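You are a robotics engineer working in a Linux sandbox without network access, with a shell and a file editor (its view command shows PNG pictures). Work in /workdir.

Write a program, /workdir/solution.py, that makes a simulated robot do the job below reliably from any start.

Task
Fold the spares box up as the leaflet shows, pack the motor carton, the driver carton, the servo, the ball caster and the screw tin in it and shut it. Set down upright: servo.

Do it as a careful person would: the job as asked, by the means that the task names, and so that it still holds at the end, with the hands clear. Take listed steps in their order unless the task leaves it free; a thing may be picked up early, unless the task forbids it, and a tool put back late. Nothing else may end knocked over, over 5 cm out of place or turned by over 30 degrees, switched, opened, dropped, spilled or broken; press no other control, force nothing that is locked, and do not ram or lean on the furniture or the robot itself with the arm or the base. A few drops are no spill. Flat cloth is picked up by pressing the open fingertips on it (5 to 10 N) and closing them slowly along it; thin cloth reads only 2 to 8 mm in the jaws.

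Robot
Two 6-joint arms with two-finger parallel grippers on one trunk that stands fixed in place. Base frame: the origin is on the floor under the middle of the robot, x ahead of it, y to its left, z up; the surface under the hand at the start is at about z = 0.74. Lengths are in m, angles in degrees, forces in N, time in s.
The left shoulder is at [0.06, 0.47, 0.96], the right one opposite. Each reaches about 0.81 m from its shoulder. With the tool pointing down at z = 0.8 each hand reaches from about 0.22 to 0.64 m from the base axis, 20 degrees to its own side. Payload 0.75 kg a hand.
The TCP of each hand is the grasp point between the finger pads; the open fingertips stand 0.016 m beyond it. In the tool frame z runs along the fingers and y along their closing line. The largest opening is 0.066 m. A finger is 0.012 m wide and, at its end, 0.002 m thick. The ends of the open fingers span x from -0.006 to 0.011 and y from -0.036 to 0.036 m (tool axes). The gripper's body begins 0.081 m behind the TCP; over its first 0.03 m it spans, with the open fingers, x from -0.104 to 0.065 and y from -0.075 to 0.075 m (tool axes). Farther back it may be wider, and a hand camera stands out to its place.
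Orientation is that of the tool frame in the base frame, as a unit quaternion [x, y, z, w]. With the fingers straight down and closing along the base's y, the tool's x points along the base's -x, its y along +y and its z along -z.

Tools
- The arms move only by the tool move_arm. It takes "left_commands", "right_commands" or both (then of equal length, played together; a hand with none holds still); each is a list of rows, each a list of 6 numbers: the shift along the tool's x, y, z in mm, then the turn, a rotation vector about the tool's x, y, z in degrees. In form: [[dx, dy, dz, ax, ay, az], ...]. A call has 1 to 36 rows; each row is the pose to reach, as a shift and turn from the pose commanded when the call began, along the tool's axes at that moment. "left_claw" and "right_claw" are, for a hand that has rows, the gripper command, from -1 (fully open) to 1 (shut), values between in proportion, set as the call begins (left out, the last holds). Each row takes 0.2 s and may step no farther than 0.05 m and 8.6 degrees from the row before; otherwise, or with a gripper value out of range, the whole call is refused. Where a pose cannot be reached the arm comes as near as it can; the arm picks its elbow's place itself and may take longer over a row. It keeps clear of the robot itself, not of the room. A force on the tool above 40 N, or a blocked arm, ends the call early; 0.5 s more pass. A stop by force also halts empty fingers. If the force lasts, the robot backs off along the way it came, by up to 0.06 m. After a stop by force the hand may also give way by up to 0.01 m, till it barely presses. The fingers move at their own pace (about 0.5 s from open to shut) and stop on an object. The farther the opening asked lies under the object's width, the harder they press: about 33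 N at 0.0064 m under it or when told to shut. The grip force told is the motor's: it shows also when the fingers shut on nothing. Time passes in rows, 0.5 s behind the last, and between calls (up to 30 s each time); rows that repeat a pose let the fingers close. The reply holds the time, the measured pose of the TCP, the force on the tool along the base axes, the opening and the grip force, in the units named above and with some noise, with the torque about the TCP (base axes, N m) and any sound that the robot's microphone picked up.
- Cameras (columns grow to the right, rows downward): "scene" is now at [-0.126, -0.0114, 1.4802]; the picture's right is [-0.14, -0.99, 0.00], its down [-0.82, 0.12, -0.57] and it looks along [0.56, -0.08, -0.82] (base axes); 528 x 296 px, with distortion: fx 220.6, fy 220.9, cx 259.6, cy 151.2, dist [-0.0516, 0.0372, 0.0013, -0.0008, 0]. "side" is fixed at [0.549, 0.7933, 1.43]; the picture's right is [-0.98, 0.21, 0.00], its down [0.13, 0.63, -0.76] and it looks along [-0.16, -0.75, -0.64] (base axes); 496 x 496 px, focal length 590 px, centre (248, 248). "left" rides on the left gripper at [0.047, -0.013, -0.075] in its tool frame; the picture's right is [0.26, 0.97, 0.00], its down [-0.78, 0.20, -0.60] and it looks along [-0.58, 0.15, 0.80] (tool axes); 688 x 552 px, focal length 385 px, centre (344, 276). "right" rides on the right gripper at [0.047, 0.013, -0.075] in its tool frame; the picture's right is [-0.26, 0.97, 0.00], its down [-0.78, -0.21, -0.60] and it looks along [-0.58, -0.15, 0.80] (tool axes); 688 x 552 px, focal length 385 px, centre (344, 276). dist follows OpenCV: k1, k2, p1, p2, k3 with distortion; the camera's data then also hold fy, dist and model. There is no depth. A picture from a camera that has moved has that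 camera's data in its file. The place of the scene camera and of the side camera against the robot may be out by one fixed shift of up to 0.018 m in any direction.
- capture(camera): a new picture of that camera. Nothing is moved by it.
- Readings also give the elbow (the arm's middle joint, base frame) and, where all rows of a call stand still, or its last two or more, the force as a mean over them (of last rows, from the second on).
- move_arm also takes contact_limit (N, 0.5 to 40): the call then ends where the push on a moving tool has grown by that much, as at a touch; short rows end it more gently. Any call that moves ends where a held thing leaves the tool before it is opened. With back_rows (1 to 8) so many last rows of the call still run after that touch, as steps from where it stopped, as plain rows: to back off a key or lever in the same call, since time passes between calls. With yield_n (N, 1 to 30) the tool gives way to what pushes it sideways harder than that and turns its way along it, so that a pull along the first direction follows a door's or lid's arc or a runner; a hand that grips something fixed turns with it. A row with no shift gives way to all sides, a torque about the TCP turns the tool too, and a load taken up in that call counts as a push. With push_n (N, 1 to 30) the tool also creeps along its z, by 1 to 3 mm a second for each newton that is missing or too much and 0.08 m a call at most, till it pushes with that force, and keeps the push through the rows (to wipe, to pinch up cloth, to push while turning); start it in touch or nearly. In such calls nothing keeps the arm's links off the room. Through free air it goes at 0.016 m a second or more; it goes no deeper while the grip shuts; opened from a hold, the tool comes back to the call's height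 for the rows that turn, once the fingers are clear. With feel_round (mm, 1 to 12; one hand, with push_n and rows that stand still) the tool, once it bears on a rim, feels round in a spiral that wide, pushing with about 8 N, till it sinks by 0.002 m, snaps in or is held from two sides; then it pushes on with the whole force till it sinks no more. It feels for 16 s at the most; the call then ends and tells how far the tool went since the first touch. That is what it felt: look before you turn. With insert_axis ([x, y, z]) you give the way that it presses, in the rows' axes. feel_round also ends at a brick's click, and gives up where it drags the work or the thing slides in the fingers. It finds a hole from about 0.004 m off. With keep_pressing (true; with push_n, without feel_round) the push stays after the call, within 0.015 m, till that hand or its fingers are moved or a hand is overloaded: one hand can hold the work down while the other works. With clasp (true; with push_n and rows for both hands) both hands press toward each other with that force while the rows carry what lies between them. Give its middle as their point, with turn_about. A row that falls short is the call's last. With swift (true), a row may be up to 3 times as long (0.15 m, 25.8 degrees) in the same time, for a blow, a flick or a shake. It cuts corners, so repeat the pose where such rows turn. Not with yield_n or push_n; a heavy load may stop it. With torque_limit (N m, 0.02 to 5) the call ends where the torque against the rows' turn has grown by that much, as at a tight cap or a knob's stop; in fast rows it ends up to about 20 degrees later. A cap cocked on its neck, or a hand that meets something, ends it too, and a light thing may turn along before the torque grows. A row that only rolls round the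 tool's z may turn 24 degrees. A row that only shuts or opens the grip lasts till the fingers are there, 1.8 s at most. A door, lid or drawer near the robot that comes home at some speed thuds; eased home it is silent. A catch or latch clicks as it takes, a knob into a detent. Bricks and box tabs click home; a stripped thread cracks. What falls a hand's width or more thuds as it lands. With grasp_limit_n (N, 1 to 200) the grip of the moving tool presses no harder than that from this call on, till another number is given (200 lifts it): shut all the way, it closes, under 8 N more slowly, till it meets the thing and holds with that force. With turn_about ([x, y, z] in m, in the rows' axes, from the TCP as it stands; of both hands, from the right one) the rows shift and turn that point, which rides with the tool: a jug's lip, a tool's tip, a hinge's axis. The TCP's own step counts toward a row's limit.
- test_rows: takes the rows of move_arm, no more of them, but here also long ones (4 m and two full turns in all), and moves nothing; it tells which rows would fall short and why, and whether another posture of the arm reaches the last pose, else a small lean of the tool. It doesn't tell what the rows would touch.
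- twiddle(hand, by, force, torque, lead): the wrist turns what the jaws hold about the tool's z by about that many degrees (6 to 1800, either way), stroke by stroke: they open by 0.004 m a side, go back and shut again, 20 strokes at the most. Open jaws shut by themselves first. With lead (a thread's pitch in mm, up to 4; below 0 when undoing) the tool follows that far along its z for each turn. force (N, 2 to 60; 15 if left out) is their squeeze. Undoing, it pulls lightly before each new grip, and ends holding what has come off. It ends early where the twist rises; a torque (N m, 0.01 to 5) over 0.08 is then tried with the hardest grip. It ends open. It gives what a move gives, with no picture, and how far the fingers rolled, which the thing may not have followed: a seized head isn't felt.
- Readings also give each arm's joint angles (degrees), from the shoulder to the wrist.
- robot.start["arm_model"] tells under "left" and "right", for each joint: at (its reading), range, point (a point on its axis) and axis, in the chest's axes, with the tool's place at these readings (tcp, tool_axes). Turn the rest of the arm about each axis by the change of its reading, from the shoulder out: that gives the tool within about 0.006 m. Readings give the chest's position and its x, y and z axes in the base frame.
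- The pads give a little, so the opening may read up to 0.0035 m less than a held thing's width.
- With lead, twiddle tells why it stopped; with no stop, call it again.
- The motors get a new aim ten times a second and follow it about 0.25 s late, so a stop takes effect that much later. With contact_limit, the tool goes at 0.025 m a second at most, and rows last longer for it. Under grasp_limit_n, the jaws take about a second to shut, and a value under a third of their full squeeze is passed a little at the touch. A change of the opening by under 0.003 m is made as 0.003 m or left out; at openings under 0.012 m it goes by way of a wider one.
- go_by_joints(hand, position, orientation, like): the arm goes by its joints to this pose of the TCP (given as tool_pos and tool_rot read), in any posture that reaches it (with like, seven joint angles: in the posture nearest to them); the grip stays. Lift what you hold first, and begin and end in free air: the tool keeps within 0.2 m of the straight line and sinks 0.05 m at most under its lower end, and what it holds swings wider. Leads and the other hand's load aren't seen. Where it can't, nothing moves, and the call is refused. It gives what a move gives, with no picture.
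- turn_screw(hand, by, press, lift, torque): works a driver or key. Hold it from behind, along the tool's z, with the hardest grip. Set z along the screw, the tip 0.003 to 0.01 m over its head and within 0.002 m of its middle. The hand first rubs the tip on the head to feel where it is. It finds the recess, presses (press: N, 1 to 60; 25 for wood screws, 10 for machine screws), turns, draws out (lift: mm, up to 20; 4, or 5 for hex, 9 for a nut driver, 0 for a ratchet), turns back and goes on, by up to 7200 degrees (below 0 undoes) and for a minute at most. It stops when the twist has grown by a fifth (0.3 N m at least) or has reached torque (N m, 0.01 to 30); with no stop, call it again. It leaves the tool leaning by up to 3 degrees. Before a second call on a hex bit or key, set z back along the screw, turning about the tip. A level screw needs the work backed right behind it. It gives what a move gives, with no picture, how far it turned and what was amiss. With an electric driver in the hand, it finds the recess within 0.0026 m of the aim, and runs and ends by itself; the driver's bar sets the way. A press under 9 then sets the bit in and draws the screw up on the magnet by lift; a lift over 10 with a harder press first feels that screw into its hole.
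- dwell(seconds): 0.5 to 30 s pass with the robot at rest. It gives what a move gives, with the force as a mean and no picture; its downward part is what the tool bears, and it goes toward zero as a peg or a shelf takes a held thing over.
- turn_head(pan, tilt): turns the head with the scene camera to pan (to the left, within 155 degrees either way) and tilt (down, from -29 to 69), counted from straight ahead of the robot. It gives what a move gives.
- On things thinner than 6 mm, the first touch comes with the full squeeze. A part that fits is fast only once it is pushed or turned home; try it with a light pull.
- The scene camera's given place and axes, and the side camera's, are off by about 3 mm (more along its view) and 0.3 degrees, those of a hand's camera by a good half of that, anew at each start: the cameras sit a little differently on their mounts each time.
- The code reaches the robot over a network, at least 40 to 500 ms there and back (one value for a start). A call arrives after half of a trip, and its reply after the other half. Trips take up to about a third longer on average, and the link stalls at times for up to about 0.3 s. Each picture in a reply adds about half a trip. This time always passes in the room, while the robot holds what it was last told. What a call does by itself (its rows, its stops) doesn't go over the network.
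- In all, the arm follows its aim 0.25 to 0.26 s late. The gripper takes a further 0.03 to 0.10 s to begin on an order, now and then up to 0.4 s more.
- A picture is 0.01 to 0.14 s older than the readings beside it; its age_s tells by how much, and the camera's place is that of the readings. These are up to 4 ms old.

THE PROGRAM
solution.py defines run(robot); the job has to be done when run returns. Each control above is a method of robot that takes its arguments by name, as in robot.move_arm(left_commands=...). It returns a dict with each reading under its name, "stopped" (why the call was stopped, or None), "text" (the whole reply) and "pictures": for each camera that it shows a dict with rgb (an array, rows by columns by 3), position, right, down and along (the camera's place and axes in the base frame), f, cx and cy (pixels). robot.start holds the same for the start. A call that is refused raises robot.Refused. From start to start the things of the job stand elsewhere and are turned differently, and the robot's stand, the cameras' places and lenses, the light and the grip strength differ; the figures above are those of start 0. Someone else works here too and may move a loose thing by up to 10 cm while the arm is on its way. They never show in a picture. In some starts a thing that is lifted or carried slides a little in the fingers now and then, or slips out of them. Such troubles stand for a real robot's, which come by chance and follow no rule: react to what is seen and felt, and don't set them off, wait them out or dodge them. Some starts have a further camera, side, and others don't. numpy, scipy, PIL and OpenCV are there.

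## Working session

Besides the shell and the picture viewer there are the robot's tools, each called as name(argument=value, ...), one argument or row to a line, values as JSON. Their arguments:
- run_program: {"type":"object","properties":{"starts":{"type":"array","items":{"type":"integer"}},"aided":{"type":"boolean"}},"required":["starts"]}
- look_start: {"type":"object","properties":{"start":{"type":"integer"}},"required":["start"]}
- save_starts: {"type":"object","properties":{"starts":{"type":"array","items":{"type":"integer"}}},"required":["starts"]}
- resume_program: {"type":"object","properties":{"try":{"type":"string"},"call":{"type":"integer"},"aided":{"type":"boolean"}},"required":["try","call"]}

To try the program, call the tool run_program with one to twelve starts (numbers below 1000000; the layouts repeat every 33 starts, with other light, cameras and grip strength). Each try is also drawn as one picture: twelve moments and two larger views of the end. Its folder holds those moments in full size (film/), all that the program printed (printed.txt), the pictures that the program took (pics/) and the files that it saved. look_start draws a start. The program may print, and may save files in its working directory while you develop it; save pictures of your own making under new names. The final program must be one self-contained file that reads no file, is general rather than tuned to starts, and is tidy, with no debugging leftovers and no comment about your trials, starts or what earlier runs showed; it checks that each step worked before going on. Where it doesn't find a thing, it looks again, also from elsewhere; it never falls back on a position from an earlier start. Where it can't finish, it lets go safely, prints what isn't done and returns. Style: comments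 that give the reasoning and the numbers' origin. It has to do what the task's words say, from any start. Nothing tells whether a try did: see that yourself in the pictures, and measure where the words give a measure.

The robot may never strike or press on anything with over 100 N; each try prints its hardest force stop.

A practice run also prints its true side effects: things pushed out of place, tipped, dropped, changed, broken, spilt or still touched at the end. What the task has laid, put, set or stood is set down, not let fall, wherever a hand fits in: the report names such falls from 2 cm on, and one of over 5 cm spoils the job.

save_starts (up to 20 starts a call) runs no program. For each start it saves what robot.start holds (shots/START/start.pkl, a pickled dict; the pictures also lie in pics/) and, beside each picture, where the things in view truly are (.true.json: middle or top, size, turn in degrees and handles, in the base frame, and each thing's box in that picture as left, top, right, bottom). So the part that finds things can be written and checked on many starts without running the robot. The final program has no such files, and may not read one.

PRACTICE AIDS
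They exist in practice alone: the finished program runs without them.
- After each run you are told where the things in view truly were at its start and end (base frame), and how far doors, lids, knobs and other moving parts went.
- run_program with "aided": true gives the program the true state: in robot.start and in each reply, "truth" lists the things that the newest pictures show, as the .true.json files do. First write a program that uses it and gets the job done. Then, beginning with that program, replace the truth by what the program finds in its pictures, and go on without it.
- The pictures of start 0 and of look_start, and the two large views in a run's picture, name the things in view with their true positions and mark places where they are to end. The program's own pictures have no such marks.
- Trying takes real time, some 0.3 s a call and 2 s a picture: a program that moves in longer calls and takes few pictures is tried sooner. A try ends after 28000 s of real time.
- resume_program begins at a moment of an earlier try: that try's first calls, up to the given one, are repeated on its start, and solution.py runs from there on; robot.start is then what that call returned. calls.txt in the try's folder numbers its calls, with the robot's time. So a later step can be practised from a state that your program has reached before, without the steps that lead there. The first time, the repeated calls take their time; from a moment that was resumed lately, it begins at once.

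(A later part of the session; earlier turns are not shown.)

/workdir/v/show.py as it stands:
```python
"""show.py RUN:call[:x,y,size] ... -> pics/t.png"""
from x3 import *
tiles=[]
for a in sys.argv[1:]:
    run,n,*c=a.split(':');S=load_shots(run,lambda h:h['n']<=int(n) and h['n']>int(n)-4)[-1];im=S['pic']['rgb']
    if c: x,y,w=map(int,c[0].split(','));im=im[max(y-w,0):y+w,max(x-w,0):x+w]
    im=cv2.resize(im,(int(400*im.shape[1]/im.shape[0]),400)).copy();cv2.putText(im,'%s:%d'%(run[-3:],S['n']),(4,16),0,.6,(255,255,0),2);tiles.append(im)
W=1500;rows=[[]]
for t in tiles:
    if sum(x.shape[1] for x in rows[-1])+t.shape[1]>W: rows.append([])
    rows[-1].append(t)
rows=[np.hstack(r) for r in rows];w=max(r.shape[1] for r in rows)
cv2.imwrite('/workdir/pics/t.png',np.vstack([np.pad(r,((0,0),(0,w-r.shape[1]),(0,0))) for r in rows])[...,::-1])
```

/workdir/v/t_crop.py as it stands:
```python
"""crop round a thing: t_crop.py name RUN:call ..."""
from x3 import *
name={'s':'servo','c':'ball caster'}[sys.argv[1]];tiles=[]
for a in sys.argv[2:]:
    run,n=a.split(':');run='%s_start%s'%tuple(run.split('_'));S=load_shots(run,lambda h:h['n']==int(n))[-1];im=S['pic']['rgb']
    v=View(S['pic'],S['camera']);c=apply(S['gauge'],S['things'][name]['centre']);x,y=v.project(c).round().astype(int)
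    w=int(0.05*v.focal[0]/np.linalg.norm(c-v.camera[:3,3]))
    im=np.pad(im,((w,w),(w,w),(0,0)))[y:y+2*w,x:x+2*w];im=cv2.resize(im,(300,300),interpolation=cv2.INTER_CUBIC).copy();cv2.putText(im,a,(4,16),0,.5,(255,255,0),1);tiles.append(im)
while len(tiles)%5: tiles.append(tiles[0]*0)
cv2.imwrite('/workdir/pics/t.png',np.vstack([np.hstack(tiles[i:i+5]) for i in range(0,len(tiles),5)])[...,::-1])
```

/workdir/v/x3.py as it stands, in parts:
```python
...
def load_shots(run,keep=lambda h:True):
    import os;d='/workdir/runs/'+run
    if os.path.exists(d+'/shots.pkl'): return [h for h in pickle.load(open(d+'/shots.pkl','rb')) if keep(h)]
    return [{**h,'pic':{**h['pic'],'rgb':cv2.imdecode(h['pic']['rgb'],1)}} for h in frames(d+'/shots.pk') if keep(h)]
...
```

```bash
cd /workdir; for s in 1019 1021; do echo == $s; sed -n '/TOPPLED/,$p' runs/076_start$s/log.txt | grep -v "in box [smdb][coral].*True\|  match\|bare\|find servo\|inspect servo 0.[0-3]" | cut -c1-130 | head -60; done
```

```text
== 1019
941 TOPPLED servo 90 [ 0.4   -0.115  0.75 ] 166.0
945 inspect servo 0.73 LYING (0.354 0.002 0) 
949 inspect servo 0.71 LYING (0.354 0.002 0) 
955 before servo 0.58 2.2 (0.354 0.002 0) 
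957 got (0.354 0.002 0) tip[41, -117, 7] F[-7, -7, 0] w53.0 
959 over (0.354 0.002 0) tip[-72, -157, 47] F[6, 12, -7] w53.0 
962 put (0.354 0.002 0) tip[-70, -156, 8] F[3, 2, -2] w53.0 
967 inspect servo 0.42 (0.354 0.002 0) 
971 before servo 0.54 8.2 (0.354 0.002 0) 
974 UPSET the fingers do not get down beside the servo (0.354 0.002 0) 
978 things screw[-43,38,13] ball [9,44,14] motor[55,12,18] drive[-42,-19,12] servo[-62,-151,10] t90
979 look err(-1.0 -1.2 -0.3) back=32/36 lid=5/1 (0.358 -0.001 -0)
983 look err(-1.8 -1.0 -0.2) back=32/36 lid=5/1 (0.358 -0.001 0)
1000 inspect servo 0.53 LYING (0.354 0.002 0) 
1042 inspect servo 0.40 (0.354 0.002 0) 
1045 inspect servo 0.51 LYING (0.354 0.002 0) 
1087 inspect servo 0.41 (0.354 0.002 0) 
1105 inspect servo 0.51 LYING (0.354 0.002 0) 
1147 inspect servo 0.40 (0.354 0.002 0) 
1165 inspect servo 0.52 LYING (0.354 0.002 0) 
1207 inspect servo 0.40 (0.354 0.002 0) 
1225 inspect servo 0.51 LYING (0.354 0.002 0) 
1243 inspect servo 0.50 LYING (0.354 0.002 0) 
1261 inspect servo 0.50 LYING (0.354 0.002 0) 
1279 inspect servo 0.51 LYING (0.354 0.002 0) 
1297 inspect servo 0.52 LYING (0.354 0.002 0) 
1315 inspect servo 0.51 LYING (0.354 0.002 0) 
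1333 inspect servo 0.52 LYING (0.354 0.002 0) 
File "/workdir/src/h_job.py", line 311, in do | File "/workdir/src/h_job.py", line 305, in insist dev.GiveUp: the step keeps going
1337 END t2424 cpu170
== 1021
777 TOPPLED servo 90 [ 0.376 -0.121  0.75 ] 6.0
832 inspect servo 0.60 LYING (0.356 0.001 0) 
836 no servo sabotage (0.356 0.001 0) 
892 inspect servo 0.58 LYING (0.356 0.001 0) 
955 inspect servo 0.61 LYING (0.356 0.001 0) 
1012 inspect servo 0.56 LYING (0.356 0.001 0) 
1072 inspect servo 0.57 LYING (0.356 0.001 0) 
1132 inspect servo 0.60 LYING (0.356 0.001 0) 
1195 inspect servo 0.64 LYING (0.356 0.001 0) 
1258 inspect servo 0.62 LYING (0.356 0.001 0) 
1321 inspect servo 0.59 LYING (0.356 0.001 0) 
1384 inspect servo 0.60 LYING (0.356 0.001 0) 
1399 inspect servo 0.67 LYING (0.356 0.001 0) 
1403 inspect servo 0.63 LYING (0.356 0.001 0) 
1407 before servo 0.71 1.4 (0.356 0.001 0) 
1410 got (0.356 0.001 0) tip[19, -117, 8] F[-1, -1, 0] w53.0 
1411 over (0.356 0.001 0) tip[101, -143, 47] F[-14, -13, 0] w53.0 
1413 put (0.356 0.001 0) tip[103, -142, 8] F[3, 2, 0] w53.0 
1440 inspect servo 0.56 LYING (0.356 0.001 0) 
1458 inspect servo 0.57 LYING (0.356 0.001 0) 
1476 inspect servo 0.62 LYING (0.356 0.001 0) 
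File "/workdir/src/h_job.py", line 311, in do | File "/workdir/src/h_job.py", line 305, in insist dev.GiveUp: the step keeps going
1480 END t2493 cpu192
```

```bash
cd /workdir; for s in 1018 1026; do echo == $s; sed -n '/SABOTAGE servo/,/MARK 9/p' runs/076_start$s/log.txt | grep -v "in box [mdb][oral].*True\|in box screw\|match ball\|bare\|find servo\|inspect servo 0.[0-3]" | cut -c1-130 | head -40; done
```

```text
== 1018
736 SABOTAGE servo laid in (0.361 0.002 0) 
742   match servo 0.12 lying 0.39 (0.361 0.002 0) 
742 in box servo 0.12 True [-15.  -5.] (0.361 0.002 0) 
747   match servo 0.26 lying 0.18 (0.361 0.002 0) 
750   match servo 0.23 lying 0.20 (0.361 0.002 0) 
756   match servo 0.30 lying 0.21 (0.361 0.002 0) 
759   match servo 0.25 lying 0.18 (0.361 0.002 0) 
762   match servo 0.08 lying 0.06 (0.361 0.002 0) 
768   match servo 0.24 lying 0.20 (0.361 0.002 0) 
777   match servo 0.31 lying 0.24 (0.361 0.002 0) 
780   match servo 0.24 lying 0.21 (0.361 0.002 0) 
785 look err(0.0 -0.8 -0.7) rim=82/78 inner=97/100 (0.362 -0.001 -0)
785 MARK 9 pack the five things t1527
== 1026
758 SABOTAGE servo laid in (0.360 0.002 1) 
764   match servo 0.19 lying 0.39 (0.360 0.002 1) 
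764 in box servo 0.19 True [-15.  -5.] (0.360 0.002 1) 
769   match servo 0.18 lying 0.13 (0.360 0.002 1) 
773   match servo 0.17 lying 0.14 (0.360 0.002 1) 
776   match servo 0.32 lying 0.30 (0.360 0.002 1) 
782   match servo 0.26 lying 0.18 (0.360 0.002 1) 
785   match servo 0.38 lying 0.25 (0.360 0.002 1) 
788   match servo 0.13 lying 0.07 (0.360 0.002 1) 
794   match servo 0.27 lying 0.21 (0.360 0.002 1) 
797   match servo 0.24 lying 0.24 (0.360 0.002 1) 
806   match servo 0.34 lying 0.24 (0.360 0.002 1) 
809   match servo 0.28 lying 0.21 (0.360 0.002 1) 
814 look err(-0.0 -2.2 -0.5) rim=82/78 inner=97/100 back=33/36 lid=2/-1 (0.363 -0.003 1)
814 MARK 9 pack the five things t1740
```

```bash
cd /workdir; sed -n '/MARK 8/,$p' runs/076_start1023/log.txt | grep -v "  match\|bare\|find servo\|inspect servo 0.[0-3]\| look " | cut -c1-210 | head -120
```

```text
675 MARK 8 crease the lid's flap t1462
700 inspect screw tin 0.82 (0.360 -0.002 0) flap=61 lid=1 inner=99
704 before screw tin 0.14 2.2 (0.360 -0.002 0) 
704 UPSET the screw tin has been moved (0.360 -0.002 0) 
708 things screw[-45,-171,10] ball [74,-200,11] motor[277,-114,15] drive[267,-181,9] servo[21,-173,15]
724 inspect screw tin 0.82 (0.360 -0.002 0) 
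728 before screw tin 0.06 2.2 (0.360 -0.002 0) 
728 UPSET the screw tin has been moved (0.360 -0.002 0) 
732 things screw[-45,-171,10] ball [74,-200,11] motor[277,-114,15] drive[267,-181,9] servo[21,-173,15]
748 inspect screw tin 0.82 (0.360 -0.002 0) 
752 before screw tin 0.06 2.2 (0.360 -0.002 0) 
752 UPSET the screw tin has been moved (0.360 -0.002 0) 
756 things screw[-45,-171,10] ball [74,-200,11] motor[277,-114,15] drive[267,-181,9] servo[21,-173,15]
772 inspect screw tin 0.78 (0.360 -0.002 0) 
776 before screw tin 0.56 1.4 (0.360 -0.002 0) 
778 got (0.360 -0.002 0) tip[-45, -170, 7] F[-1, -1, -1] w40.8 
779 over (0.360 -0.002 0) tip[-46, 38, 62] F[-10, -21, 1] w40.8 
781 put (0.360 -0.002 0) tip[-47, 38, 9] F[1, 4, -1] w40.8 
789 in box screw tin 0.61 True [1. 1.] (0.360 -0.002 0) 
794 inspect ball caster 0.91 (0.360 -0.002 0) 
798 before ball caster 0.26 20.1 (0.360 -0.002 0) 
798 UPSET the ball caster has been moved (0.360 -0.002 0) 
802 things screw[-47,38,13] ball [74,-200,11] motor[277,-114,15] drive[267,-181,9] servo[21,-173,15]
813 in box screw tin 0.60 True [1. 1.] (0.360 -0.002 0) 
818 inspect ball caster 0.91 (0.360 -0.002 0) 
822 before ball caster 0.19 10.2 (0.360 -0.002 0) 
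822 UPSET the ball caster has been moved (0.360 -0.002 0) 
826 things screw[-47,38,13] ball [74,-200,11] motor[277,-114,15] drive[267,-181,9] servo[21,-173,15]
837 in box screw tin 0.61 True [2. 1.] (0.360 -0.002 0) 
842 inspect ball caster 0.91 (0.360 -0.002 0) 
846 before ball caster 0.19 13.9 (0.360 -0.002 0) 
846 UPSET the ball caster has been moved (0.360 -0.002 0) 
850 things screw[-47,38,13] ball [74,-200,11] motor[277,-114,15] drive[267,-181,9] servo[21,-173,15]
861 in box screw tin 0.61 True [1. 1.] (0.360 -0.002 0) 
866 inspect ball caster 0.91 (0.360 -0.002 0) 
870 before ball caster 0.20 28.3 (0.360 -0.002 0) 
870 UPSET the ball caster has been moved (0.360 -0.002 0) 
874 things screw[-47,38,13] ball [74,-200,11] motor[277,-114,15] drive[267,-181,9] servo[21,-173,15]
885 in box screw tin 0.60 True [2. 1.] (0.360 -0.002 0) 
890 inspect ball caster 0.92 (0.360 -0.002 0) 
894 before ball caster 0.25 20.1 (0.360 -0.002 0) 
894 UPSET the ball caster has been moved (0.360 -0.002 0) 
898 things screw[-47,38,13] ball [74,-200,11] motor[277,-114,15] drive[267,-181,9] servo[21,-173,15]
909 in box screw tin 0.60 True [2. 1.] (0.360 -0.002 0) 
914 inspect ball caster 0.91 (0.360 -0.002 0) 
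918 before ball caster 0.19 20.1 (0.360 -0.002 0) 
918 UPSET the ball caster has been moved (0.360 -0.002 0) 
922 things screw[-47,38,13] ball [74,-200,11] motor[277,-114,15] drive[267,-181,9] servo[21,-173,15]
933 in box screw tin 0.60 True [1. 1.] (0.360 -0.002 0) 
938 inspect ball caster 0.91 (0.360 -0.002 0) 
942 before ball caster 0.23 20.1 (0.360 -0.002 0) 
942 UPSET the ball caster has been moved (0.360 -0.002 0) 
946 things screw[-47,38,13] ball [74,-200,11] motor[277,-114,15] drive[267,-181,9] servo[21,-173,15]
957 in box screw tin 0.59 True [2. 1.] (0.360 -0.002 0) 
962 inspect ball caster 0.91 (0.360 -0.002 0) 
966 before ball caster 0.18 20.1 (0.360 -0.002 0) 
966 UPSET the ball caster has been moved (0.360 -0.002 0) 
970 things screw[-47,38,13] ball [74,-200,11] motor[277,-114,15] drive[267,-181,9] servo[21,-173,15]
981 in box screw tin 0.63 True [1. 1.] (0.360 -0.002 0) 
986 inspect ball caster 0.91 (0.360 -0.002 0) 
990 before ball caster 0.19 28.3 (0.360 -0.002 0) 
990 UPSET the ball caster has been moved (0.360 -0.002 0) 
994 things screw[-47,38,13] ball [74,-200,11] motor[277,-114,15] drive[267,-181,9] servo[21,-173,15]
1005 in box screw tin 0.62 True [1. 1.] (0.360 -0.002 0) 
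1010 inspect ball caster 0.90 (0.360 -0.002 0) 
1014 before ball caster 0.23 20.1 (0.360 -0.002 0) 
1014 UPSET the ball caster has been moved (0.360 -0.002 0) 
1018 things screw[-47,38,13] ball [74,-200,11] motor[277,-114,15] drive[267,-181,9] servo[21,-173,15]
1029 in box screw tin 0.58 True [2. 1.] (0.360 -0.002 0) 
1034 inspect ball caster 0.91 (0.360 -0.002 0) 
1038 before ball caster 0.25 6.0 (0.360 -0.002 0) 
1041 got (0.360 -0.002 0) tip[74, -199, 7] F[6, 5, -1] w23.8 
1042 over (0.360 -0.002 0) tip[7, 40, 63] F[-14, -23, 1] w23.8 
1044 put (0.360 -0.002 0) tip[4, 40, 10] F[4, 6, -2] w23.8 
1052 in box screw tin 0.61 True [2. 1.] (0.360 -0.002 0) 
1052 in box ball caster 0.62 True [-1.  6.] (0.360 -0.002 0) 
1057 inspect motor carton 0.79 (0.360 -0.002 0) 
1061 before motor carton 0.83 2.2 (0.360 -0.002 0) 
1063 got (0.360 -0.002 0) tip[282, -110, 8] F[8, 6, 0] w29.6 
1064 over (0.360 -0.002 0) tip[171, -150, 47] F[12, 9, -7] w29.6 
1066 put (0.360 -0.002 0) tip[173, -149, 9] F[2, 3, -3] w29.6 
1074 in box screw tin 0.60 True [2. 1.] (0.360 -0.002 0) 
1074 in box ball caster 0.61 True [-1.  6.] (0.360 -0.002 0) 
1079 inspect motor carton 0.82 (0.360 -0.002 0) 
1083 before motor carton 0.78 1.4 (0.360 -0.002 0) 
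1086 got (0.360 -0.002 0) tip[168, -151, 6] F[-4, -3, 0] w29.6 
1088 over (0.360 -0.002 0) tip[52, 8, 62] F[-16, -22, -1] w29.6 
1090 put (0.360 -0.002 0) tip[50, 10, 9] F[4, 5, -1] w29.6 
1098 in box screw tin 0.61 True [2. 1.] (0.360 -0.002 0) 
1098 in box ball caster 0.53 True [-2.  5.] (0.360 -0.002 0) 
1098 in box motor carton 0.83 True [ 1. -1.] (0.360 -0.002 0) 
1103 inspect driver carton 0.86 (0.360 -0.002 0) 
1107 before driver carton 0.76 1.4 (0.360 -0.002 0) 
1111 got (0.360 -0.002 0) tip[269, -178, 8] F[18, 12, 0] w41.1 
1112 over (0.360 -0.002 0) tip[-47, -16, 65] F[-5, -7, 2] w41.1 
1114 put (0.360 -0.002 0) tip[-48, -18, 10] F[-5, -4, -2] w41.1 
1122 in box screw tin 0.55 True [3. 1.] (0.359 -0.003 -1) 
1122 in box ball caster 0.51 True [-2.  6.] (0.359 -0.003 -1) 
1122 in box motor carton 0.82 True [0. 0.] (0.359 -0.003 -1) 
1122 in box driver carton 0.86 True [-1.  2.] (0.359 -0.003 -1) 
1127 inspect servo 0.60 (0.359 -0.003 -1) 
1130 inspect servo 0.57 (0.359 -0.003 -1) 
1134 before servo 0.81 4.1 (0.359 -0.003 -1) 
1136 got (0.359 -0.003 -1) tip[24, -172, 10] F[3, 3, 0] w53.4 
1137 over (0.359 -0.003 -1) tip[38, -179, 31] F[-14, -6, 2] w53.4 
1139 put (0.359 -0.003 -1) tip[38, -177, 16] F[6, 4, -3] w53.4 
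1144 TOPPLED servo 90 [ 0.402 -0.182  0.75 ] -123.0
1148 inspect servo 0.66 LYING (0.359 -0.003 -1) 
1152 inspect servo 0.67 LYING (0.359 -0.003 -1) 
1156 before servo 0.64 1.0 (0.359 -0.003 -1) 
1159 got (0.359 -0.003 -1) tip[44, -178, 8] F[-1, -1, 0] w30.3 
1160 over (0.359 -0.003 -1) tip[4, -18, 63] F[-11, -15, 0] w30.3 
1162 put (0.359 -0.003 -1) tip[6, -18, 11] F[-8, -12, 0] w30.3 
1164 SABOTAGE servo laid in (0.359 -0.002 -1) 
File "/workdir/src/h_job.py", line 311, in do | File "/workdir/src/h_job.py", line 305, in insist dev.GiveUp: the step keeps going wrong
1164 END t2139 cpu120
```

```bash
cd /workdir/v; grep -n "UPSET\|before" ../runs/076_start1023/log.txt | head -22 | cut -c1-150; python show.py 076_start1023:700 076_start1023:704 076_start1023:794 076_start1023:798 076_start1023:776  076_start1023:1038
```

```text
17:120 before ball caster 0.88 1.0 (0.387 0.093 -21) 
23:138 before servo -0.16 23.3 (0.387 0.093 -21) 
24:138 UPSET the servo has been moved (0.387 0.093 -21) 
30:157 before servo -0.05 22.4 (0.387 0.093 -21) 
31:157 UPSET the servo has been moved (0.387 0.093 -21) 
37:176 before servo -0.20 20.2 (0.387 0.093 -21) 
38:176 UPSET the servo has been moved (0.387 0.093 -21) 
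44:195 before servo 0.65 0.0 (0.387 0.093 -21) 
121:555 UPSET a pose is out of reach (0.391 0.078 0) inner=108
146:704 before screw tin 0.14 2.2 (0.360 -0.002 0) 
147:704 UPSET the screw tin has been moved (0.360 -0.002 0) 
152:728 before screw tin 0.06 2.2 (0.360 -0.002 0) 
153:728 UPSET the screw tin has been moved (0.360 -0.002 0) 
158:752 before screw tin 0.06 2.2 (0.360 -0.002 0) 
159:752 UPSET the screw tin has been moved (0.360 -0.002 0) 
164:776 before screw tin 0.56 1.4 (0.360 -0.002 0) 
172:798 before ball caster 0.26 20.1 (0.360 -0.002 0) 
173:798 UPSET the ball caster has been moved (0.360 -0.002 0) 
180:822 before ball caster 0.19 10.2 (0.360 -0.002 0) 
181:822 UPSET the ball caster has been moved (0.360 -0.002 0) 
188:846 before ball caster 0.19 13.9 (0.360 -0.002 0) 
189:846 UPSET the ball caster has been moved (0.360 -0.002 0) 
```

View /workdir/pics/t.png

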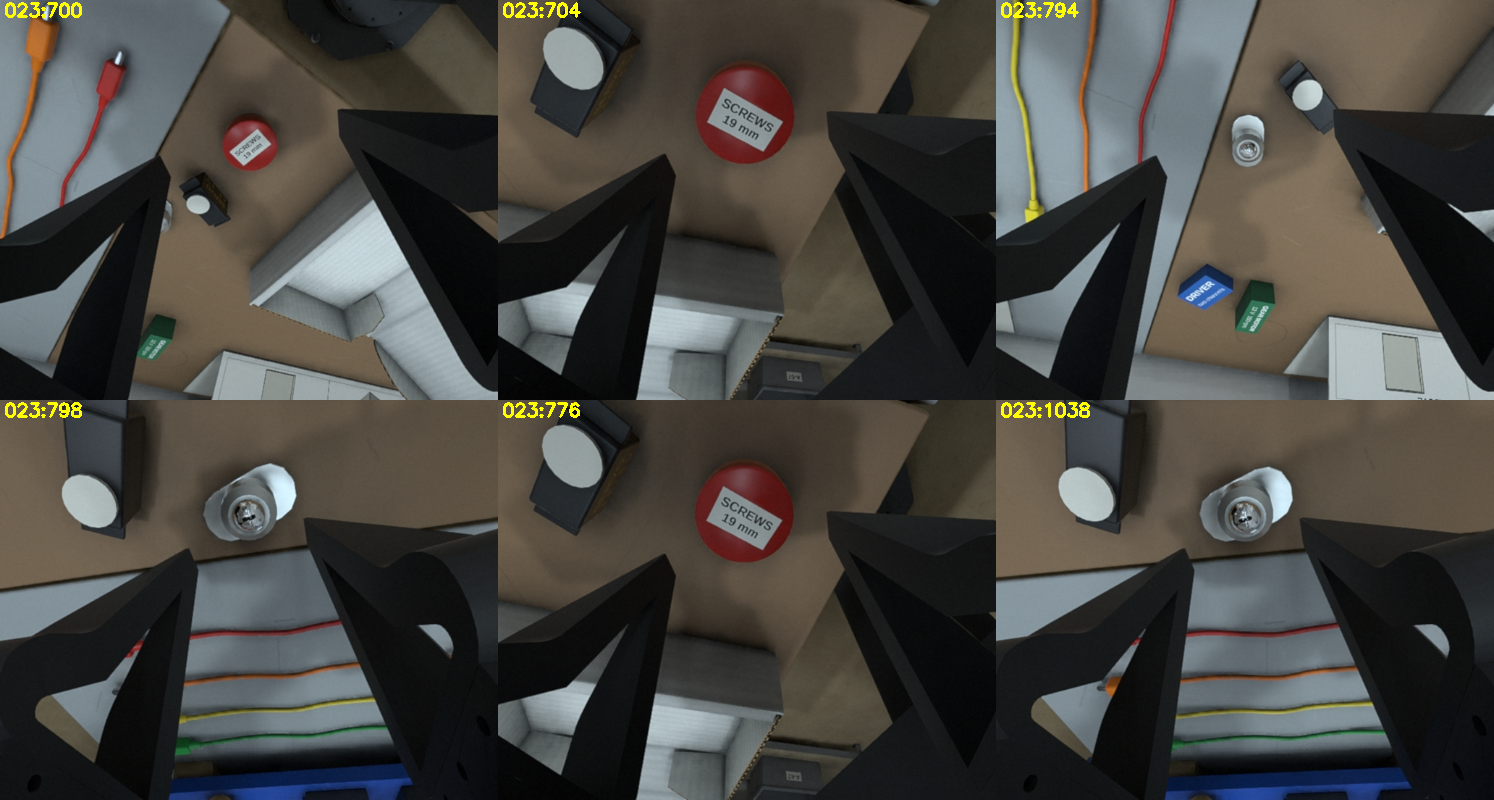

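```bash
cd /workdir; cat src/d_see.py
```

```text
# ---------------------------------------------------------------- seeing the card

class View:
    """One picture and the true pose of its camera. Colours are in units of the table's."""

    def __init__(self, picture, camera, spread=(0.001, 0.15 * DEG)):
        self.camera = camera
        self.spread = np.repeat(spread, 3)      # how far that pose may be out
        self.focal = np.array([picture["f"], picture.get("fy", picture["f"])])
        self.centre = np.array([picture["cx"], picture["cy"]]) - 0.5
        self.dist = picture.get("dist", [0] * 5)
        rgb = cv2.GaussianBlur(picture["rgb"].astype(np.float32), (0, 0), 0.7) + 5
        # Whatever the light, log(red / blue) is 0.45 to 0.75 on the table and 0.45 less on card.
        tint = np.log(rgb[..., 0] / rgb[..., 2])
        wood = (abs(tint - 0.6) < 0.25) & (rgb[..., 1] > 55)
        self.rgb = rgb / (np.median(rgb[wood], 0) if wood.any() else np.float32([125, 95, 70]))
        self.shape = tint.shape

    def project(self, P, camera=None):
        """Pixels of points in the base frame, with OpenCV's distortion."""
        Q = apply(inv(self.camera if camera is None else camera), P)
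        x, y = np.moveaxis(np.clip(Q[..., :2] / np.maximum(Q[..., 2:], 0.01), -8, 8), -1, 0)
        k1, k2, p1, p2, k3 = self.dist
        r = np.minimum(x * x + y * y, 2.5)      # the polynomial only holds inside the picture
        g = 1 + r * (k1 + r * (k2 + r * k3))
        return np.stack([x * g + 2 * p1 * x * y + p2 * (r + 2 * x * x),
                         y * g + 2 * p2 * x * y + p1 * (r + 2 * y * y)], -1) * self.focal + self.centre

    def colours(self, pixels):
        """Colours at these pixels; black outside the picture."""
        return cv2.remap(self.rgb, pixels.astype(np.float32), None, cv2.INTER_LINEAR,
                         borderValue=(0.01,) * 3)

    def cover(self, polygons):
        """Mask of the pixels that these polygons cover."""
        mask = np.zeros(self.shape, np.uint8)
        for P in polygons:
            cv2.fillPoly(mask, [np.round(self.project(P) * 8).astype(np.int32)], 1, shift=3)
        return mask


def is_wood(c):
    return (abs(np.log(c[..., 2] / c[..., 0])) < 0.17) & (c[..., 1] > 0.4)


def is_card(c):
    return (abs(np.log(c[..., 2] / c[..., 0]) - 0.47) < 0.22) & (c[..., 1] > 0.85)


def faces(box, angles):
    """Both faces of every panel as polygons in the base frame."""
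    frames = fold(angles)
    return [apply(box, apply(frames[name], [(u, v, z) for u, v in PANELS[name][3]]) / 1000)
            for name in PANELS for z in (0, CARD)]


def shaded(view, shape):
    """Mask of the outer faces that the lamp does not reach; they may take the table's colour."""
    eye = view.camera[:3, 3]
    return view.cover([P for P, Q in zip(shape[::2], shape[1::2])
                       if (Q - P)[0] @ (eye - P[0]) < 0 and (Q - P)[0, 2] > -0.001]) > 0


def edge_points():
    """A point every 4 mm along each panel's outline: its panel, place, way along and way out."""
    rows = []
    for k, (_, _, _, outline) in enumerate(PANELS.values()):
        A = np.array(outline, float)
        B = np.roll(A, -1, 0)
        sense = np.sign(np.sum(A[:, 0] * B[:, 1] - A[:, 1] * B[:, 0]))
        for a, b in zip(A, B):
            length = np.linalg.norm(b - a)
            if length > 6:
                t = (b - a) / length
                rows += [[k, *(a + t * s), 0, *t, 0, sense * t[1], -sense * t[0], 0]
                         for s in np.linspace(2.5, length - 2.5, max(2, int(length / 4)))]
    rows = np.array(rows)
    return rows[:, 0].astype(int), rows[:, 1:4], rows[:, 4:7], rows[:, 7:]


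EDGES = edge_points()


def placed(box, angles, panel, P):
    """Points of the flat blank (mm), each on the panel of that number, in the base frame."""
    F = np.array(list(fold(angles).values()))[panel]
    return apply(box, (np.einsum("nij,nj->ni", F[:, :3, :3], P) + F[:, :3, 3]) / 1000)


def skyline(view, box, angles):
    """The edge points that stand against the background: panel, point, pixel and normal."""
    panel, P, along, out = EDGES
    low, high, ahead, beyond = (placed(box, angles, panel, P + d) for d in (0, CARD * Z, along, out))
    inside = np.sum((high - low) * (view.camera[:3, 3] - low), 1, keepdims=True) > 0    # which face shows
    low, high, ahead, beyond = map(view.project, (low, high, ahead, beyond))
    t = ahead - low
    normal = t[:, ::-1] * (1, -1) / (np.linalg.norm(t, axis=1, keepdims=True) + 1e-9)
    normal *= np.sign(np.sum(normal * (beyond - low), 1, keepdims=True))
    # The cut edge is mostly brown, so the white ends close to the face that shows.
    hidden = inside == (np.sum(normal * (high - low), 1, keepdims=True) > 0)
    height = 0.5 + np.where(inside, 1, -1) * np.where(hidden, 0.35, 0.12)
    pixel = low + height * (high - low)
    shape = faces(box, angles)
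    card, dim = view.cover(shape), shaded(view, shape)
    keep = np.all((pixel > 6) & (pixel < np.array(view.shape[::-1]) - 7), 1)
    for d, mask in ((2.5, card), (5, card), (-1.5, dim)):
        col, row = np.round(np.where(keep[:, None], pixel + d * normal, 0)).astype(int).T
        keep &= mask[row, col] == 0
    return panel[keep], (P + height * CARD * Z)[keep], pixel[keep], normal[keep]


def find_edges(view, pixel, normal, reach):
    """How far along each normal (pixels) card gives way to table; NaN where it does not."""
    s = np.arange(-np.ceil(reach.max()) - 3, np.ceil(reach.max()) + 3.1, 0.5)
    c = view.colours(pixel[:, None] + normal[:, None] * s[:, None])
    # Blue less red is zero on the table, in shadow too, and mixes linearly across an edge.
    pale = c[..., 2] - c[..., 0]
    drop = (pale[:, 4:-8] - pale[:, 8:-4]) * (is_card(c[:, :-12]) & is_wood(c[:, 12:]))
    s = s[6:-6]
    best = np.argmax(drop * (abs(s) <= reach[:, None]) / (1 + (s / reach[:, None]) ** 2), 1)
    near = np.clip(best[:, None] + np.arange(-3, 4), 0, len(s) - 1)
    rows = np.arange(len(best))[:, None]
    slope = np.maximum(pale[:, 4:-8] - pale[:, 8:-4], 0)[rows, near] ** 2
    offset = np.sum(slope * s[near], 1) / (slope.sum(1) + 1e-9) + 0.23   # the shaded cut eats into the white
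    return np.where((drop[rows[:, 0], best] > 0.08) & (abs(s[best]) <= reach), offset, np.nan)


def fit(views, box, angles, spread, loose):
    """Move the box, its `loose` creases and the cameras till the outline lies on the card's edges.

    `spread` (m, radians) and `loose` (degrees for each crease) say how far these may be out.
    Edges are sought in a band that narrows from round to round. Returns the box, the angles,
    the number of edge points that fit, and the covariance.
    """
    names, cameras = list(loose), [v.camera for v in views]
    scale = np.concatenate([[spread[0], spread[0], spread[1]], list(loose.values()),
                            *(v.spread for v in views)])

    def unpack(x):
        y = x * scale
        bent = {**angles, **{n: angles[n] + d for n, d in zip(names, y[3:])}}
        return (box @ twist([y[0], y[1], 0, 0, 0, y[2]]), bent,
                [c @ twist(t) for c, t in zip(cameras, y[3 + len(names):].reshape(-1, 6))])

    x, n = np.zeros(len(scale)), len(scale)
    for doubt in (2.5, 1.5, 0.9, 0.5, 0.25, 0.12, 0.06, 0.03, 0):
        B, A, C = unpack(x)
        nudged = [unpack(x + 0.01 * e) for e in np.eye(n)]
        rows, misses, widths = [np.zeros((0, n))], [[]], [[]]
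        for k, view in enumerate(views):
            view.camera = C[k]
            panel, P, pixel, normal = skyline(view, B, A)
            if len(P):
                J = np.stack([np.sum((view.project(placed(b, a, panel, P), c[k]) - pixel) * normal, 1)
                              for b, a, c in nudged], 1) / 0.01
                reach = np.clip(doubt * np.linalg.norm(J, axis=1), 3, 50)
                miss = find_edges(view, pixel, normal, reach)
                seen = np.isfinite(miss)
                rows.append(J[seen])
                misses.append(miss[seen])
                widths.append(reach[seen] / 4)
        J, miss, width = np.vstack(rows), np.concatenate(misses), np.concatenate(widths)
        step = np.zeros(n)
        for _ in range(4):
            # Cauchy weights; neighbouring points err alike, so each counts as if 2 pixels sure.
            w = 1 / (1 + ((miss - J @ step) / width) ** 2) / np.maximum(2, width) ** 2
            H = J.T @ (J * w[:, None]) + np.eye(n)
            step = np.linalg.solve(H, J.T @ (w * miss) - x)
        x += step
    B, A, C = unpack(x)
    for view, camera in zip(views, C):
        view.camera = camera
    return B, A, int(np.sum(abs(miss - J @ step) < 1.2)), np.linalg.inv(H) * np.outer(scale, scale)


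CELL = 0.004            # the table as a grid: rows run along x, columns along y
GRID = np.stack(np.meshgrid(np.arange(0.05, 0.85, CELL), np.arange(-0.55, 0.75, CELL), [TABLE],
                            indexing="ij"), -1)[:, :, 0]


def cells(P):
    """Column and row of points in the grid."""
    return (np.asarray(P)[..., 1::-1] - GRID[0, 0, 1::-1]) / CELL


def cast(P, eye):
    """Where the rays from the eye through these points meet the table."""
    return eye + (P - eye) * (eye[2] - TABLE) / np.maximum(eye[2] - P[..., 2:], 0.02)


def lookup(grid, P):
    """The values of the cells under these points."""
    col, row = np.round(cells(P)).astype(int).T
    return grid[np.clip(row, 0, grid.shape[0] - 1), np.clip(col, 0, grid.shape[1] - 1)]


def grid_cover(polygons):
    """Mask of the cells under these polygons."""
    mask = np.zeros(GRID.shape[:2], np.uint8)
    for P in polygons:
        cv2.fillPoly(mask, [np.round(cells(P) * 8).astype(np.int32)], 1, shift=3)
    return mask


def search(view, box, angles, reach, turns, brown=1):
    """Slide the box's shape over the table to where it is card within and table round about.

    Returns the score (up to 1) and the pose.
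    """
    c = view.colours(view.project(GRID))
    wood, card = np.float32(is_wood(c)), np.float32(is_card(c) * brown)
    n, found = int(reach / CELL), []
    wood, card = (np.pad(a, n) for a in (wood, card))
    for a in turns:
        B = box @ pose(turn(UP, a * DEG))
        shape = grid_cover([cast(P, view.camera[:3, 3]) for P in faces(B, angles)])
        ring = cv2.dilate(shape, np.ones((7, 7))) - shape
        band = shape - cv2.erode(shape, np.ones((7, 7)))
        score = (cv2.matchTemplate(wood, np.float32(ring) - shape, cv2.TM_CCORR)
                 + cv2.matchTemplate(card, np.float32(band) - 0.7 * np.float32(ring), cv2.TM_CCORR))
        i, j = np.unravel_index(score.argmax(), score.shape)
        found.append((score.max() / (ring.sum() + band.sum()), shifted(B, np.r_[i - n, j - n, 0] * CELL)))
    return max(found, key=lambda f: f[0])
```

```bash
cd /workdir/v; cat > t_wb.py <<'E'
from x3 import *
import glob,os
def ref(rgb):
    rgb=cv2.GaussianBlur(rgb.astype(np.float32),(0,0),0.7)+5
    tint=np.log(rgb[...,0]/rgb[...,2]);wood=(abs(tint-0.6)<0.25)&(rgb[...,1]>55)
    m=np.median(rgb[wood],0) if wood.any() else np.float32([125,95,70])
    return m,wood.mean()
for d in sorted(glob.glob('/workdir/runs/076_*')+glob.glob('/workdir/runs/074_*')):
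    run=os.path.basename(d);R={}
    for s in load_shots(run,lambda h:h['cam']!='side'):
        m,f=ref(s['pic']['rgb']);R.setdefault(s['cam'],[]).append((s['n'],np.log(m[0]/m[2]),np.log(m[0]/m[1]),m[1],f))
    o=run
    for c in ('scene','left','right'):
        A=np.array(R[c]);o+=' | %s rb %.2f %.2f %.2f rg %.2f %.2f g %d %d %d f%.2f'%(c[0],*np.percentile(A[:,1],[0,50,100]),*np.percentile(A[:,2],[50,100]),*np.percentile(A[:,3],[0,50,100]),A[:,4].min())
    print(o,flush=True)
    if run=='076_start1023': print([tuple(np.round(r,2)) for r in R['right'] if r[0] in (700,704,776,794,798,138,195,1038)])
E
time python t_wb.py
```

```text
074_start1005 | s rb 0.55 0.57 0.58 rg 0.27 0.27 g 98 101 105 f0.15 | l rb 0.52 0.56 0.57 rg 0.26 0.26 g 101 132 143 f0.09 | r rb 0.61 0.64 0.67 rg 0.30 0.31 g 74 92 104 f0.09
074_start1006 | s rb 0.63 0.65 0.65 rg 0.31 0.31 g 66 67 69 f0.12 | l rb 0.61 0.62 0.65 rg 0.30 0.31 g 80 91 101 f0.12 | r rb 0.55 0.59 0.62 rg 0.32 0.33 g 75 94 109 f0.07
074_start1007 | s rb 0.46 0.48 0.48 rg 0.22 0.23 g 100 102 105 f0.14 | l rb 0.57 0.63 0.64 rg 0.31 0.32 g 81 90 106 f0.13 | r rb 0.40 0.45 0.47 rg 0.23 0.24 g 82 92 108 f0.11
074_start1008 | s rb 0.58 0.60 0.61 rg 0.27 0.27 g 96 100 104 f0.14 | l rb 0.64 0.68 0.71 rg 0.31 0.33 g 101 110 126 f0.13 | r rb 0.60 0.66 0.68 rg 0.30 0.32 g 96 110 134 f0.09
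074_start1009 | s rb 0.60 0.65 0.65 rg 0.28 0.29 g 92 96 100 f0.15 | l rb 0.58 0.61 0.63 rg 0.27 0.27 g 100 110 122 f0.09 | r rb 0.53 0.59 0.64 rg 0.26 0.28 g 77 104 120 f0.02
074_start1010 | s rb 0.54 0.55 0.55 rg 0.24 0.25 g 83 86 87 f0.13 | l rb 0.49 0.53 0.54 rg 0.23 0.24 g 94 104 125 f0.07 | r rb 0.52 0.54 0.58 rg 0.25 0.26 g 81 100 117 f0.12
074_start1011 | s rb 0.62 0.64 0.64 rg 0.30 0.31 g 88 90 94 f0.14 | l rb 0.62 0.64 0.66 rg 0.30 0.31 g 80 89 103 f0.14 | r rb 0.55 0.60 0.66 rg 0.29 0.31 g 75 95 113 f0.04
074_start1012 | s rb 0.66 0.67 0.68 rg 0.29 0.29 g 72 74 76 f0.13 | l rb 0.58 0.64 0.65 rg 0.27 0.28 g 84 92 98 f0.10 | r rb 0.61 0.64 0.67 rg 0.29 0.30 g 67 88 99 f0.12
074_start1013 | s rb 0.62 0.65 0.67 rg 0.29 0.30 g 102 109 112 f0.15 | l rb 0.58 0.59 0.60 rg 0.26 0.27 g 120 131 141 f0.13 | r rb 0.54 0.57 0.61 rg 0.25 0.27 g 86 110 126 f0.09
074_start1014 | s rb 0.50 0.51 0.52 rg 0.26 0.26 g 98 103 108 f0.14 | l rb 0.43 0.46 0.48 rg 0.22 0.22 g 99 110 125 f0.09 | r rb 0.49 0.52 0.54 rg 0.27 0.28 g 89 112 127 f0.10
074_start1015 | s rb 0.57 0.58 0.60 rg 0.29 0.29 g 94 97 101 f0.15 | l rb 0.58 0.61 0.62 rg 0.31 0.31 g 89 102 114 f0.14 | r rb 0.56 0.60 0.63 rg 0.29 0.31 g 79 91 113 f0.13
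074_start1016 | s rb 0.67 0.72 0.74 rg 0.33 0.34 g 92 94 97 f0.23 | l rb 0.60 0.64 0.65 rg 0.28 0.29 g 90 101 113 f0.12 | r rb 0.64 0.68 0.72 rg 0.30 0.31 g 72 97 111 f0.10
076_start1017 | s rb 0.55 0.57 0.57 rg 0.26 0.26 g 107 111 116 f0.16 | l rb 0.60 0.63 0.64 rg 0.31 0.31 g 92 104 119 f0.08 | r rb 0.45 0.49 0.55 rg 0.21 0.24 g 90 114 129 f0.01
076_start1018 | s rb 0.50 0.51 0.52 rg 0.23 0.23 g 80 83 86 f0.13 | l rb 0.49 0.53 0.54 rg 0.23 0.24 g 83 96 107 f0.09 | r rb 0.50 0.56 0.58 rg 0.26 0.27 g 75 97 109 f0.06
076_start1019 | s rb 0.71 0.72 0.73 rg 0.32 0.33 g 94 96 99 f0.18 | l rb 0.59 0.63 0.64 rg 0.28 0.28 g 88 103 113 f0.11 | r rb 0.47 0.54 0.58 rg 0.22 0.24 g 86 103 125 f0.04
076_start1020 | s rb 0.62 0.64 0.64 rg 0.31 0.31 g 114 121 124 f0.16 | l rb 0.59 0.62 0.63 rg 0.29 0.29 g 106 117 136 f0.08 | r rb 0.58 0.61 0.64 rg 0.29 0.30 g 87 113 132 f0.10
076_start1021 | s rb 0.53 0.55 0.55 rg 0.24 0.24 g 101 103 108 f0.12 | l rb 0.54 0.56 0.59 rg 0.26 0.27 g 90 103 113 f0.10 | r rb 0.48 0.54 0.58 rg 0.25 0.27 g 81 97 117 f0.03
076_start1022 | s rb 0.69 0.72 0.74 rg 0.34 0.35 g 99 103 106 f0.17 | l rb 0.62 0.70 0.72 rg 0.33 0.34 g 97 112 120 f0.18 | r rb 0.58 0.68 0.72 rg 0.32 0.34 g 90 111 134 f0.07
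076_start1023 | s rb 0.56 0.57 0.57 rg 0.28 0.28 g 77 80 81 f0.13 | l rb 0.45 0.51 0.52 rg 0.25 0.26 g 81 89 102 f0.12 | r rb 0.35 0.37 0.67 rg 0.15 0.60 g 59 97 113 f0.00
[(np.float64(138.0), np.float64(0.52), np.float64(0.52), np.float64(82.06), np.float64(0.01)), (np.float64(195.0), np.float64(0.38), np.float64(0.18), np.float64(99.49), np.float64(0.01)), (np.float64(700.0), np.float64(0.37), np.float64(0.16), np.float64(99.87), np.float64(0.05)), (np.float64(704.0), np.float64(0.57), np.float64(0.53), np.float64(64.77), np.float64(0.01)), (np.float64(776.0), np.float64(0.54), np.float64(0.49), np.float64(64.33), np.float64(0.0)), (np.float64(794.0), np.float64(0.36), np.float64(0.14), np.float64(103.98), np.float64(0.04)), (np.float64(798.0), np.float64(0.65), np.float64(0.38), np.float64(86.24), np.float64(0.01)), (np.float64(1038.0), np.float64(0.66), np.float64(0.4), np.float64(88.21), np.float64(0.01))]
076_start1024 | s rb 0.54 0.55 0.55 rg 0.26 0.27 g 89 93 96 f0.15 | l rb 0.64 0.67 0.68 rg 0.33 0.34 g 83 94 107 f0.10 | r rb 0.56 0.60 0.63 rg 0.30 0.31 g 71 100 120 f0.13
076_start1025 | s rb 0.56 0.57 0.58 rg 0.28 0.29 g 84 86 89 f0.14 | l rb 0.55 0.59 0.60 rg 0.28 0.29 g 88 99 111 f0.09 | r rb 0.55 0.60 0.63 rg 0.31 0.32 g 64 94 110 f0.02
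076_start1026 | s rb 0.54 0.58 0.59 rg 0.25 0.26 g 97 102 108 f0.15 | l rb 0.50 0.56 0.57 rg 0.25 0.26 g 120 134 148 f0.12 | r rb 0.50 0.52 0.57 rg 0.26 0.29 g 74 104 117 f0.02
076_start1027 | s rb 0.67 0.71 0.73 rg 0.34 0.35 g 92 98 103 f0.16 | l rb 0.63 0.68 0.69 rg 0.32 0.33 g 91 100 111 f0.08 | r rb 0.63 0.67 0.71 rg 0.33 0.34 g 65 96 113 f0.02
076_start1028 | s rb 0.66 0.68 0.68 rg 0.30 0.30 g 102 107 114 f0.16 | l rb 0.63 0.67 0.69 rg 0.29 0.30 g 106 118 135 f0.13 | r rb 0.60 0.63 0.67 rg 0.28 0.30 g 86 111 131 f0.02
real	0m55.669s
user	0m52.109s
sys	0m3.710s
```

```bash
cd /workdir/v; python t_crop.py s 076_1018:742 076_1026:764 076_1019:967 076_1019:1000 076_1021:832 076_1021:1440 076_1019:945; for s in 1022 1028; do echo == $s; sed -n '/SABOTAGE servo/,$p' ../runs/076_start$s/log.txt | grep -v "in box [mdb][oral].*True\|in box screw\|match ball\|bare\|find servo\|inspect servo 0.[0-3]\|match servo 0.[0-3]. lying 0.[0-2]\| look " | cut -c1-130 | head -24; done
```

```text
== 1022
772 SABOTAGE servo laid in (0.373 0.003 0) 
778   match servo 0.09 lying 0.30 (0.373 0.003 0) 
778 in box servo 0.09 True [-1.  5.] (0.373 0.003 0) 
783   match servo 0.24 lying 0.54 (0.373 0.003 0) 
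783 inspect servo 0.54 LYING (0.373 0.003 0) 
787   match servo 0.26 lying 0.49 (0.373 0.003 0) 
798   match servo 0.27 lying 0.45 (0.373 0.003 0) 
825   match servo 0.29 lying 0.35 (0.373 0.003 0) 
840 UPSET the box has been moved (0.373 0.003 0) 
843 things screw[-45,37,13] ball [6,38,14] motor[51,5,18] drive[-45,-20,12] servo[6,-22,13] t90
876   match servo 0.24 lying 0.53 (0.373 0.041 0) 
876 inspect servo 0.53 LYING (0.373 0.041 0) 
880   match servo 0.24 lying 0.49 (0.373 0.041 0) 
891   match servo 0.24 lying 0.52 (0.373 0.041 0) 
891 inspect servo 0.52 LYING (0.373 0.041 0) 
895   match servo 0.27 lying 0.48 (0.373 0.041 0) 
906   match servo 0.24 lying 0.54 (0.373 0.041 0) 
906 inspect servo 0.54 LYING (0.373 0.041 0) 
910   match servo 0.23 lying 0.48 (0.373 0.041 0) 
921   match servo 0.23 lying 0.53 (0.373 0.041 0) 
921 inspect servo 0.53 LYING (0.373 0.041 0) 
925   match servo 0.27 lying 0.50 (0.373 0.041 0) 
936   match servo 0.25 lying 0.53 (0.373 0.041 0) 
936 inspect servo 0.53 LYING (0.373 0.041 0) 
== 1028
779 SABOTAGE servo laid in (0.360 -0.003 0) 
785   match servo 0.28 lying 0.56 (0.360 -0.003 0) 
785 in box servo 0.56 True [ 1. -0.] LYING (0.360 -0.003 0) 
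796   match servo -1.09 lying -0.89 (0.360 -0.003 0) 
796 inspect servo -1.09 (0.360 -0.003 0) 
802   match servo 0.30 lying 0.31 (0.360 -0.003 0) 
847 UPSET the box has been moved (0.360 -0.003 0) 
850 things screw[-47,34,13] ball [6,41,14] motor[53,6,18] drive[-50,-18,12] servo[5,-17,13] t90
887   match servo 0.41 lying 0.36 (0.359 0.039 -1) 
887 inspect servo 0.41 (0.359 0.039 -1) 
891   match servo 0.39 lying 0.32 (0.359 0.039 -1) 
908   match servo 0.39 lying 0.37 (0.359 0.039 -1) 
932   match servo 0.44 lying 0.48 (0.359 0.039 -1) 
932 inspect servo 0.44 (0.359 0.039 -1) 
936   match servo 0.40 lying 0.34 (0.359 0.039 -1) 
936 inspect servo 0.40 (0.359 0.039 -1) 
941 before servo 0.22 10.0 (0.359 0.039 -1) 
943 got (0.359 0.039 -1) tip[-117, -243, 7] F[0, -1, 0] w0.0 
943 UPSET the servo is not between the fingers (0.359 0.039 -1) 
947 things screw[-48,34,13] ball [5,41,14] motor[52,5,18] drive[-51,-19,12] servo[3,-18,13] t90
963   match servo 0.36 lying 0.32 (0.359 0.039 -1) 
980   match servo 0.42 lying 0.35 (0.359 0.039 -1) 
980 inspect servo 0.42 (0.359 0.039 -1) 
984   match servo 0.41 lying 0.39 (0.359 0.039 -1) 
```

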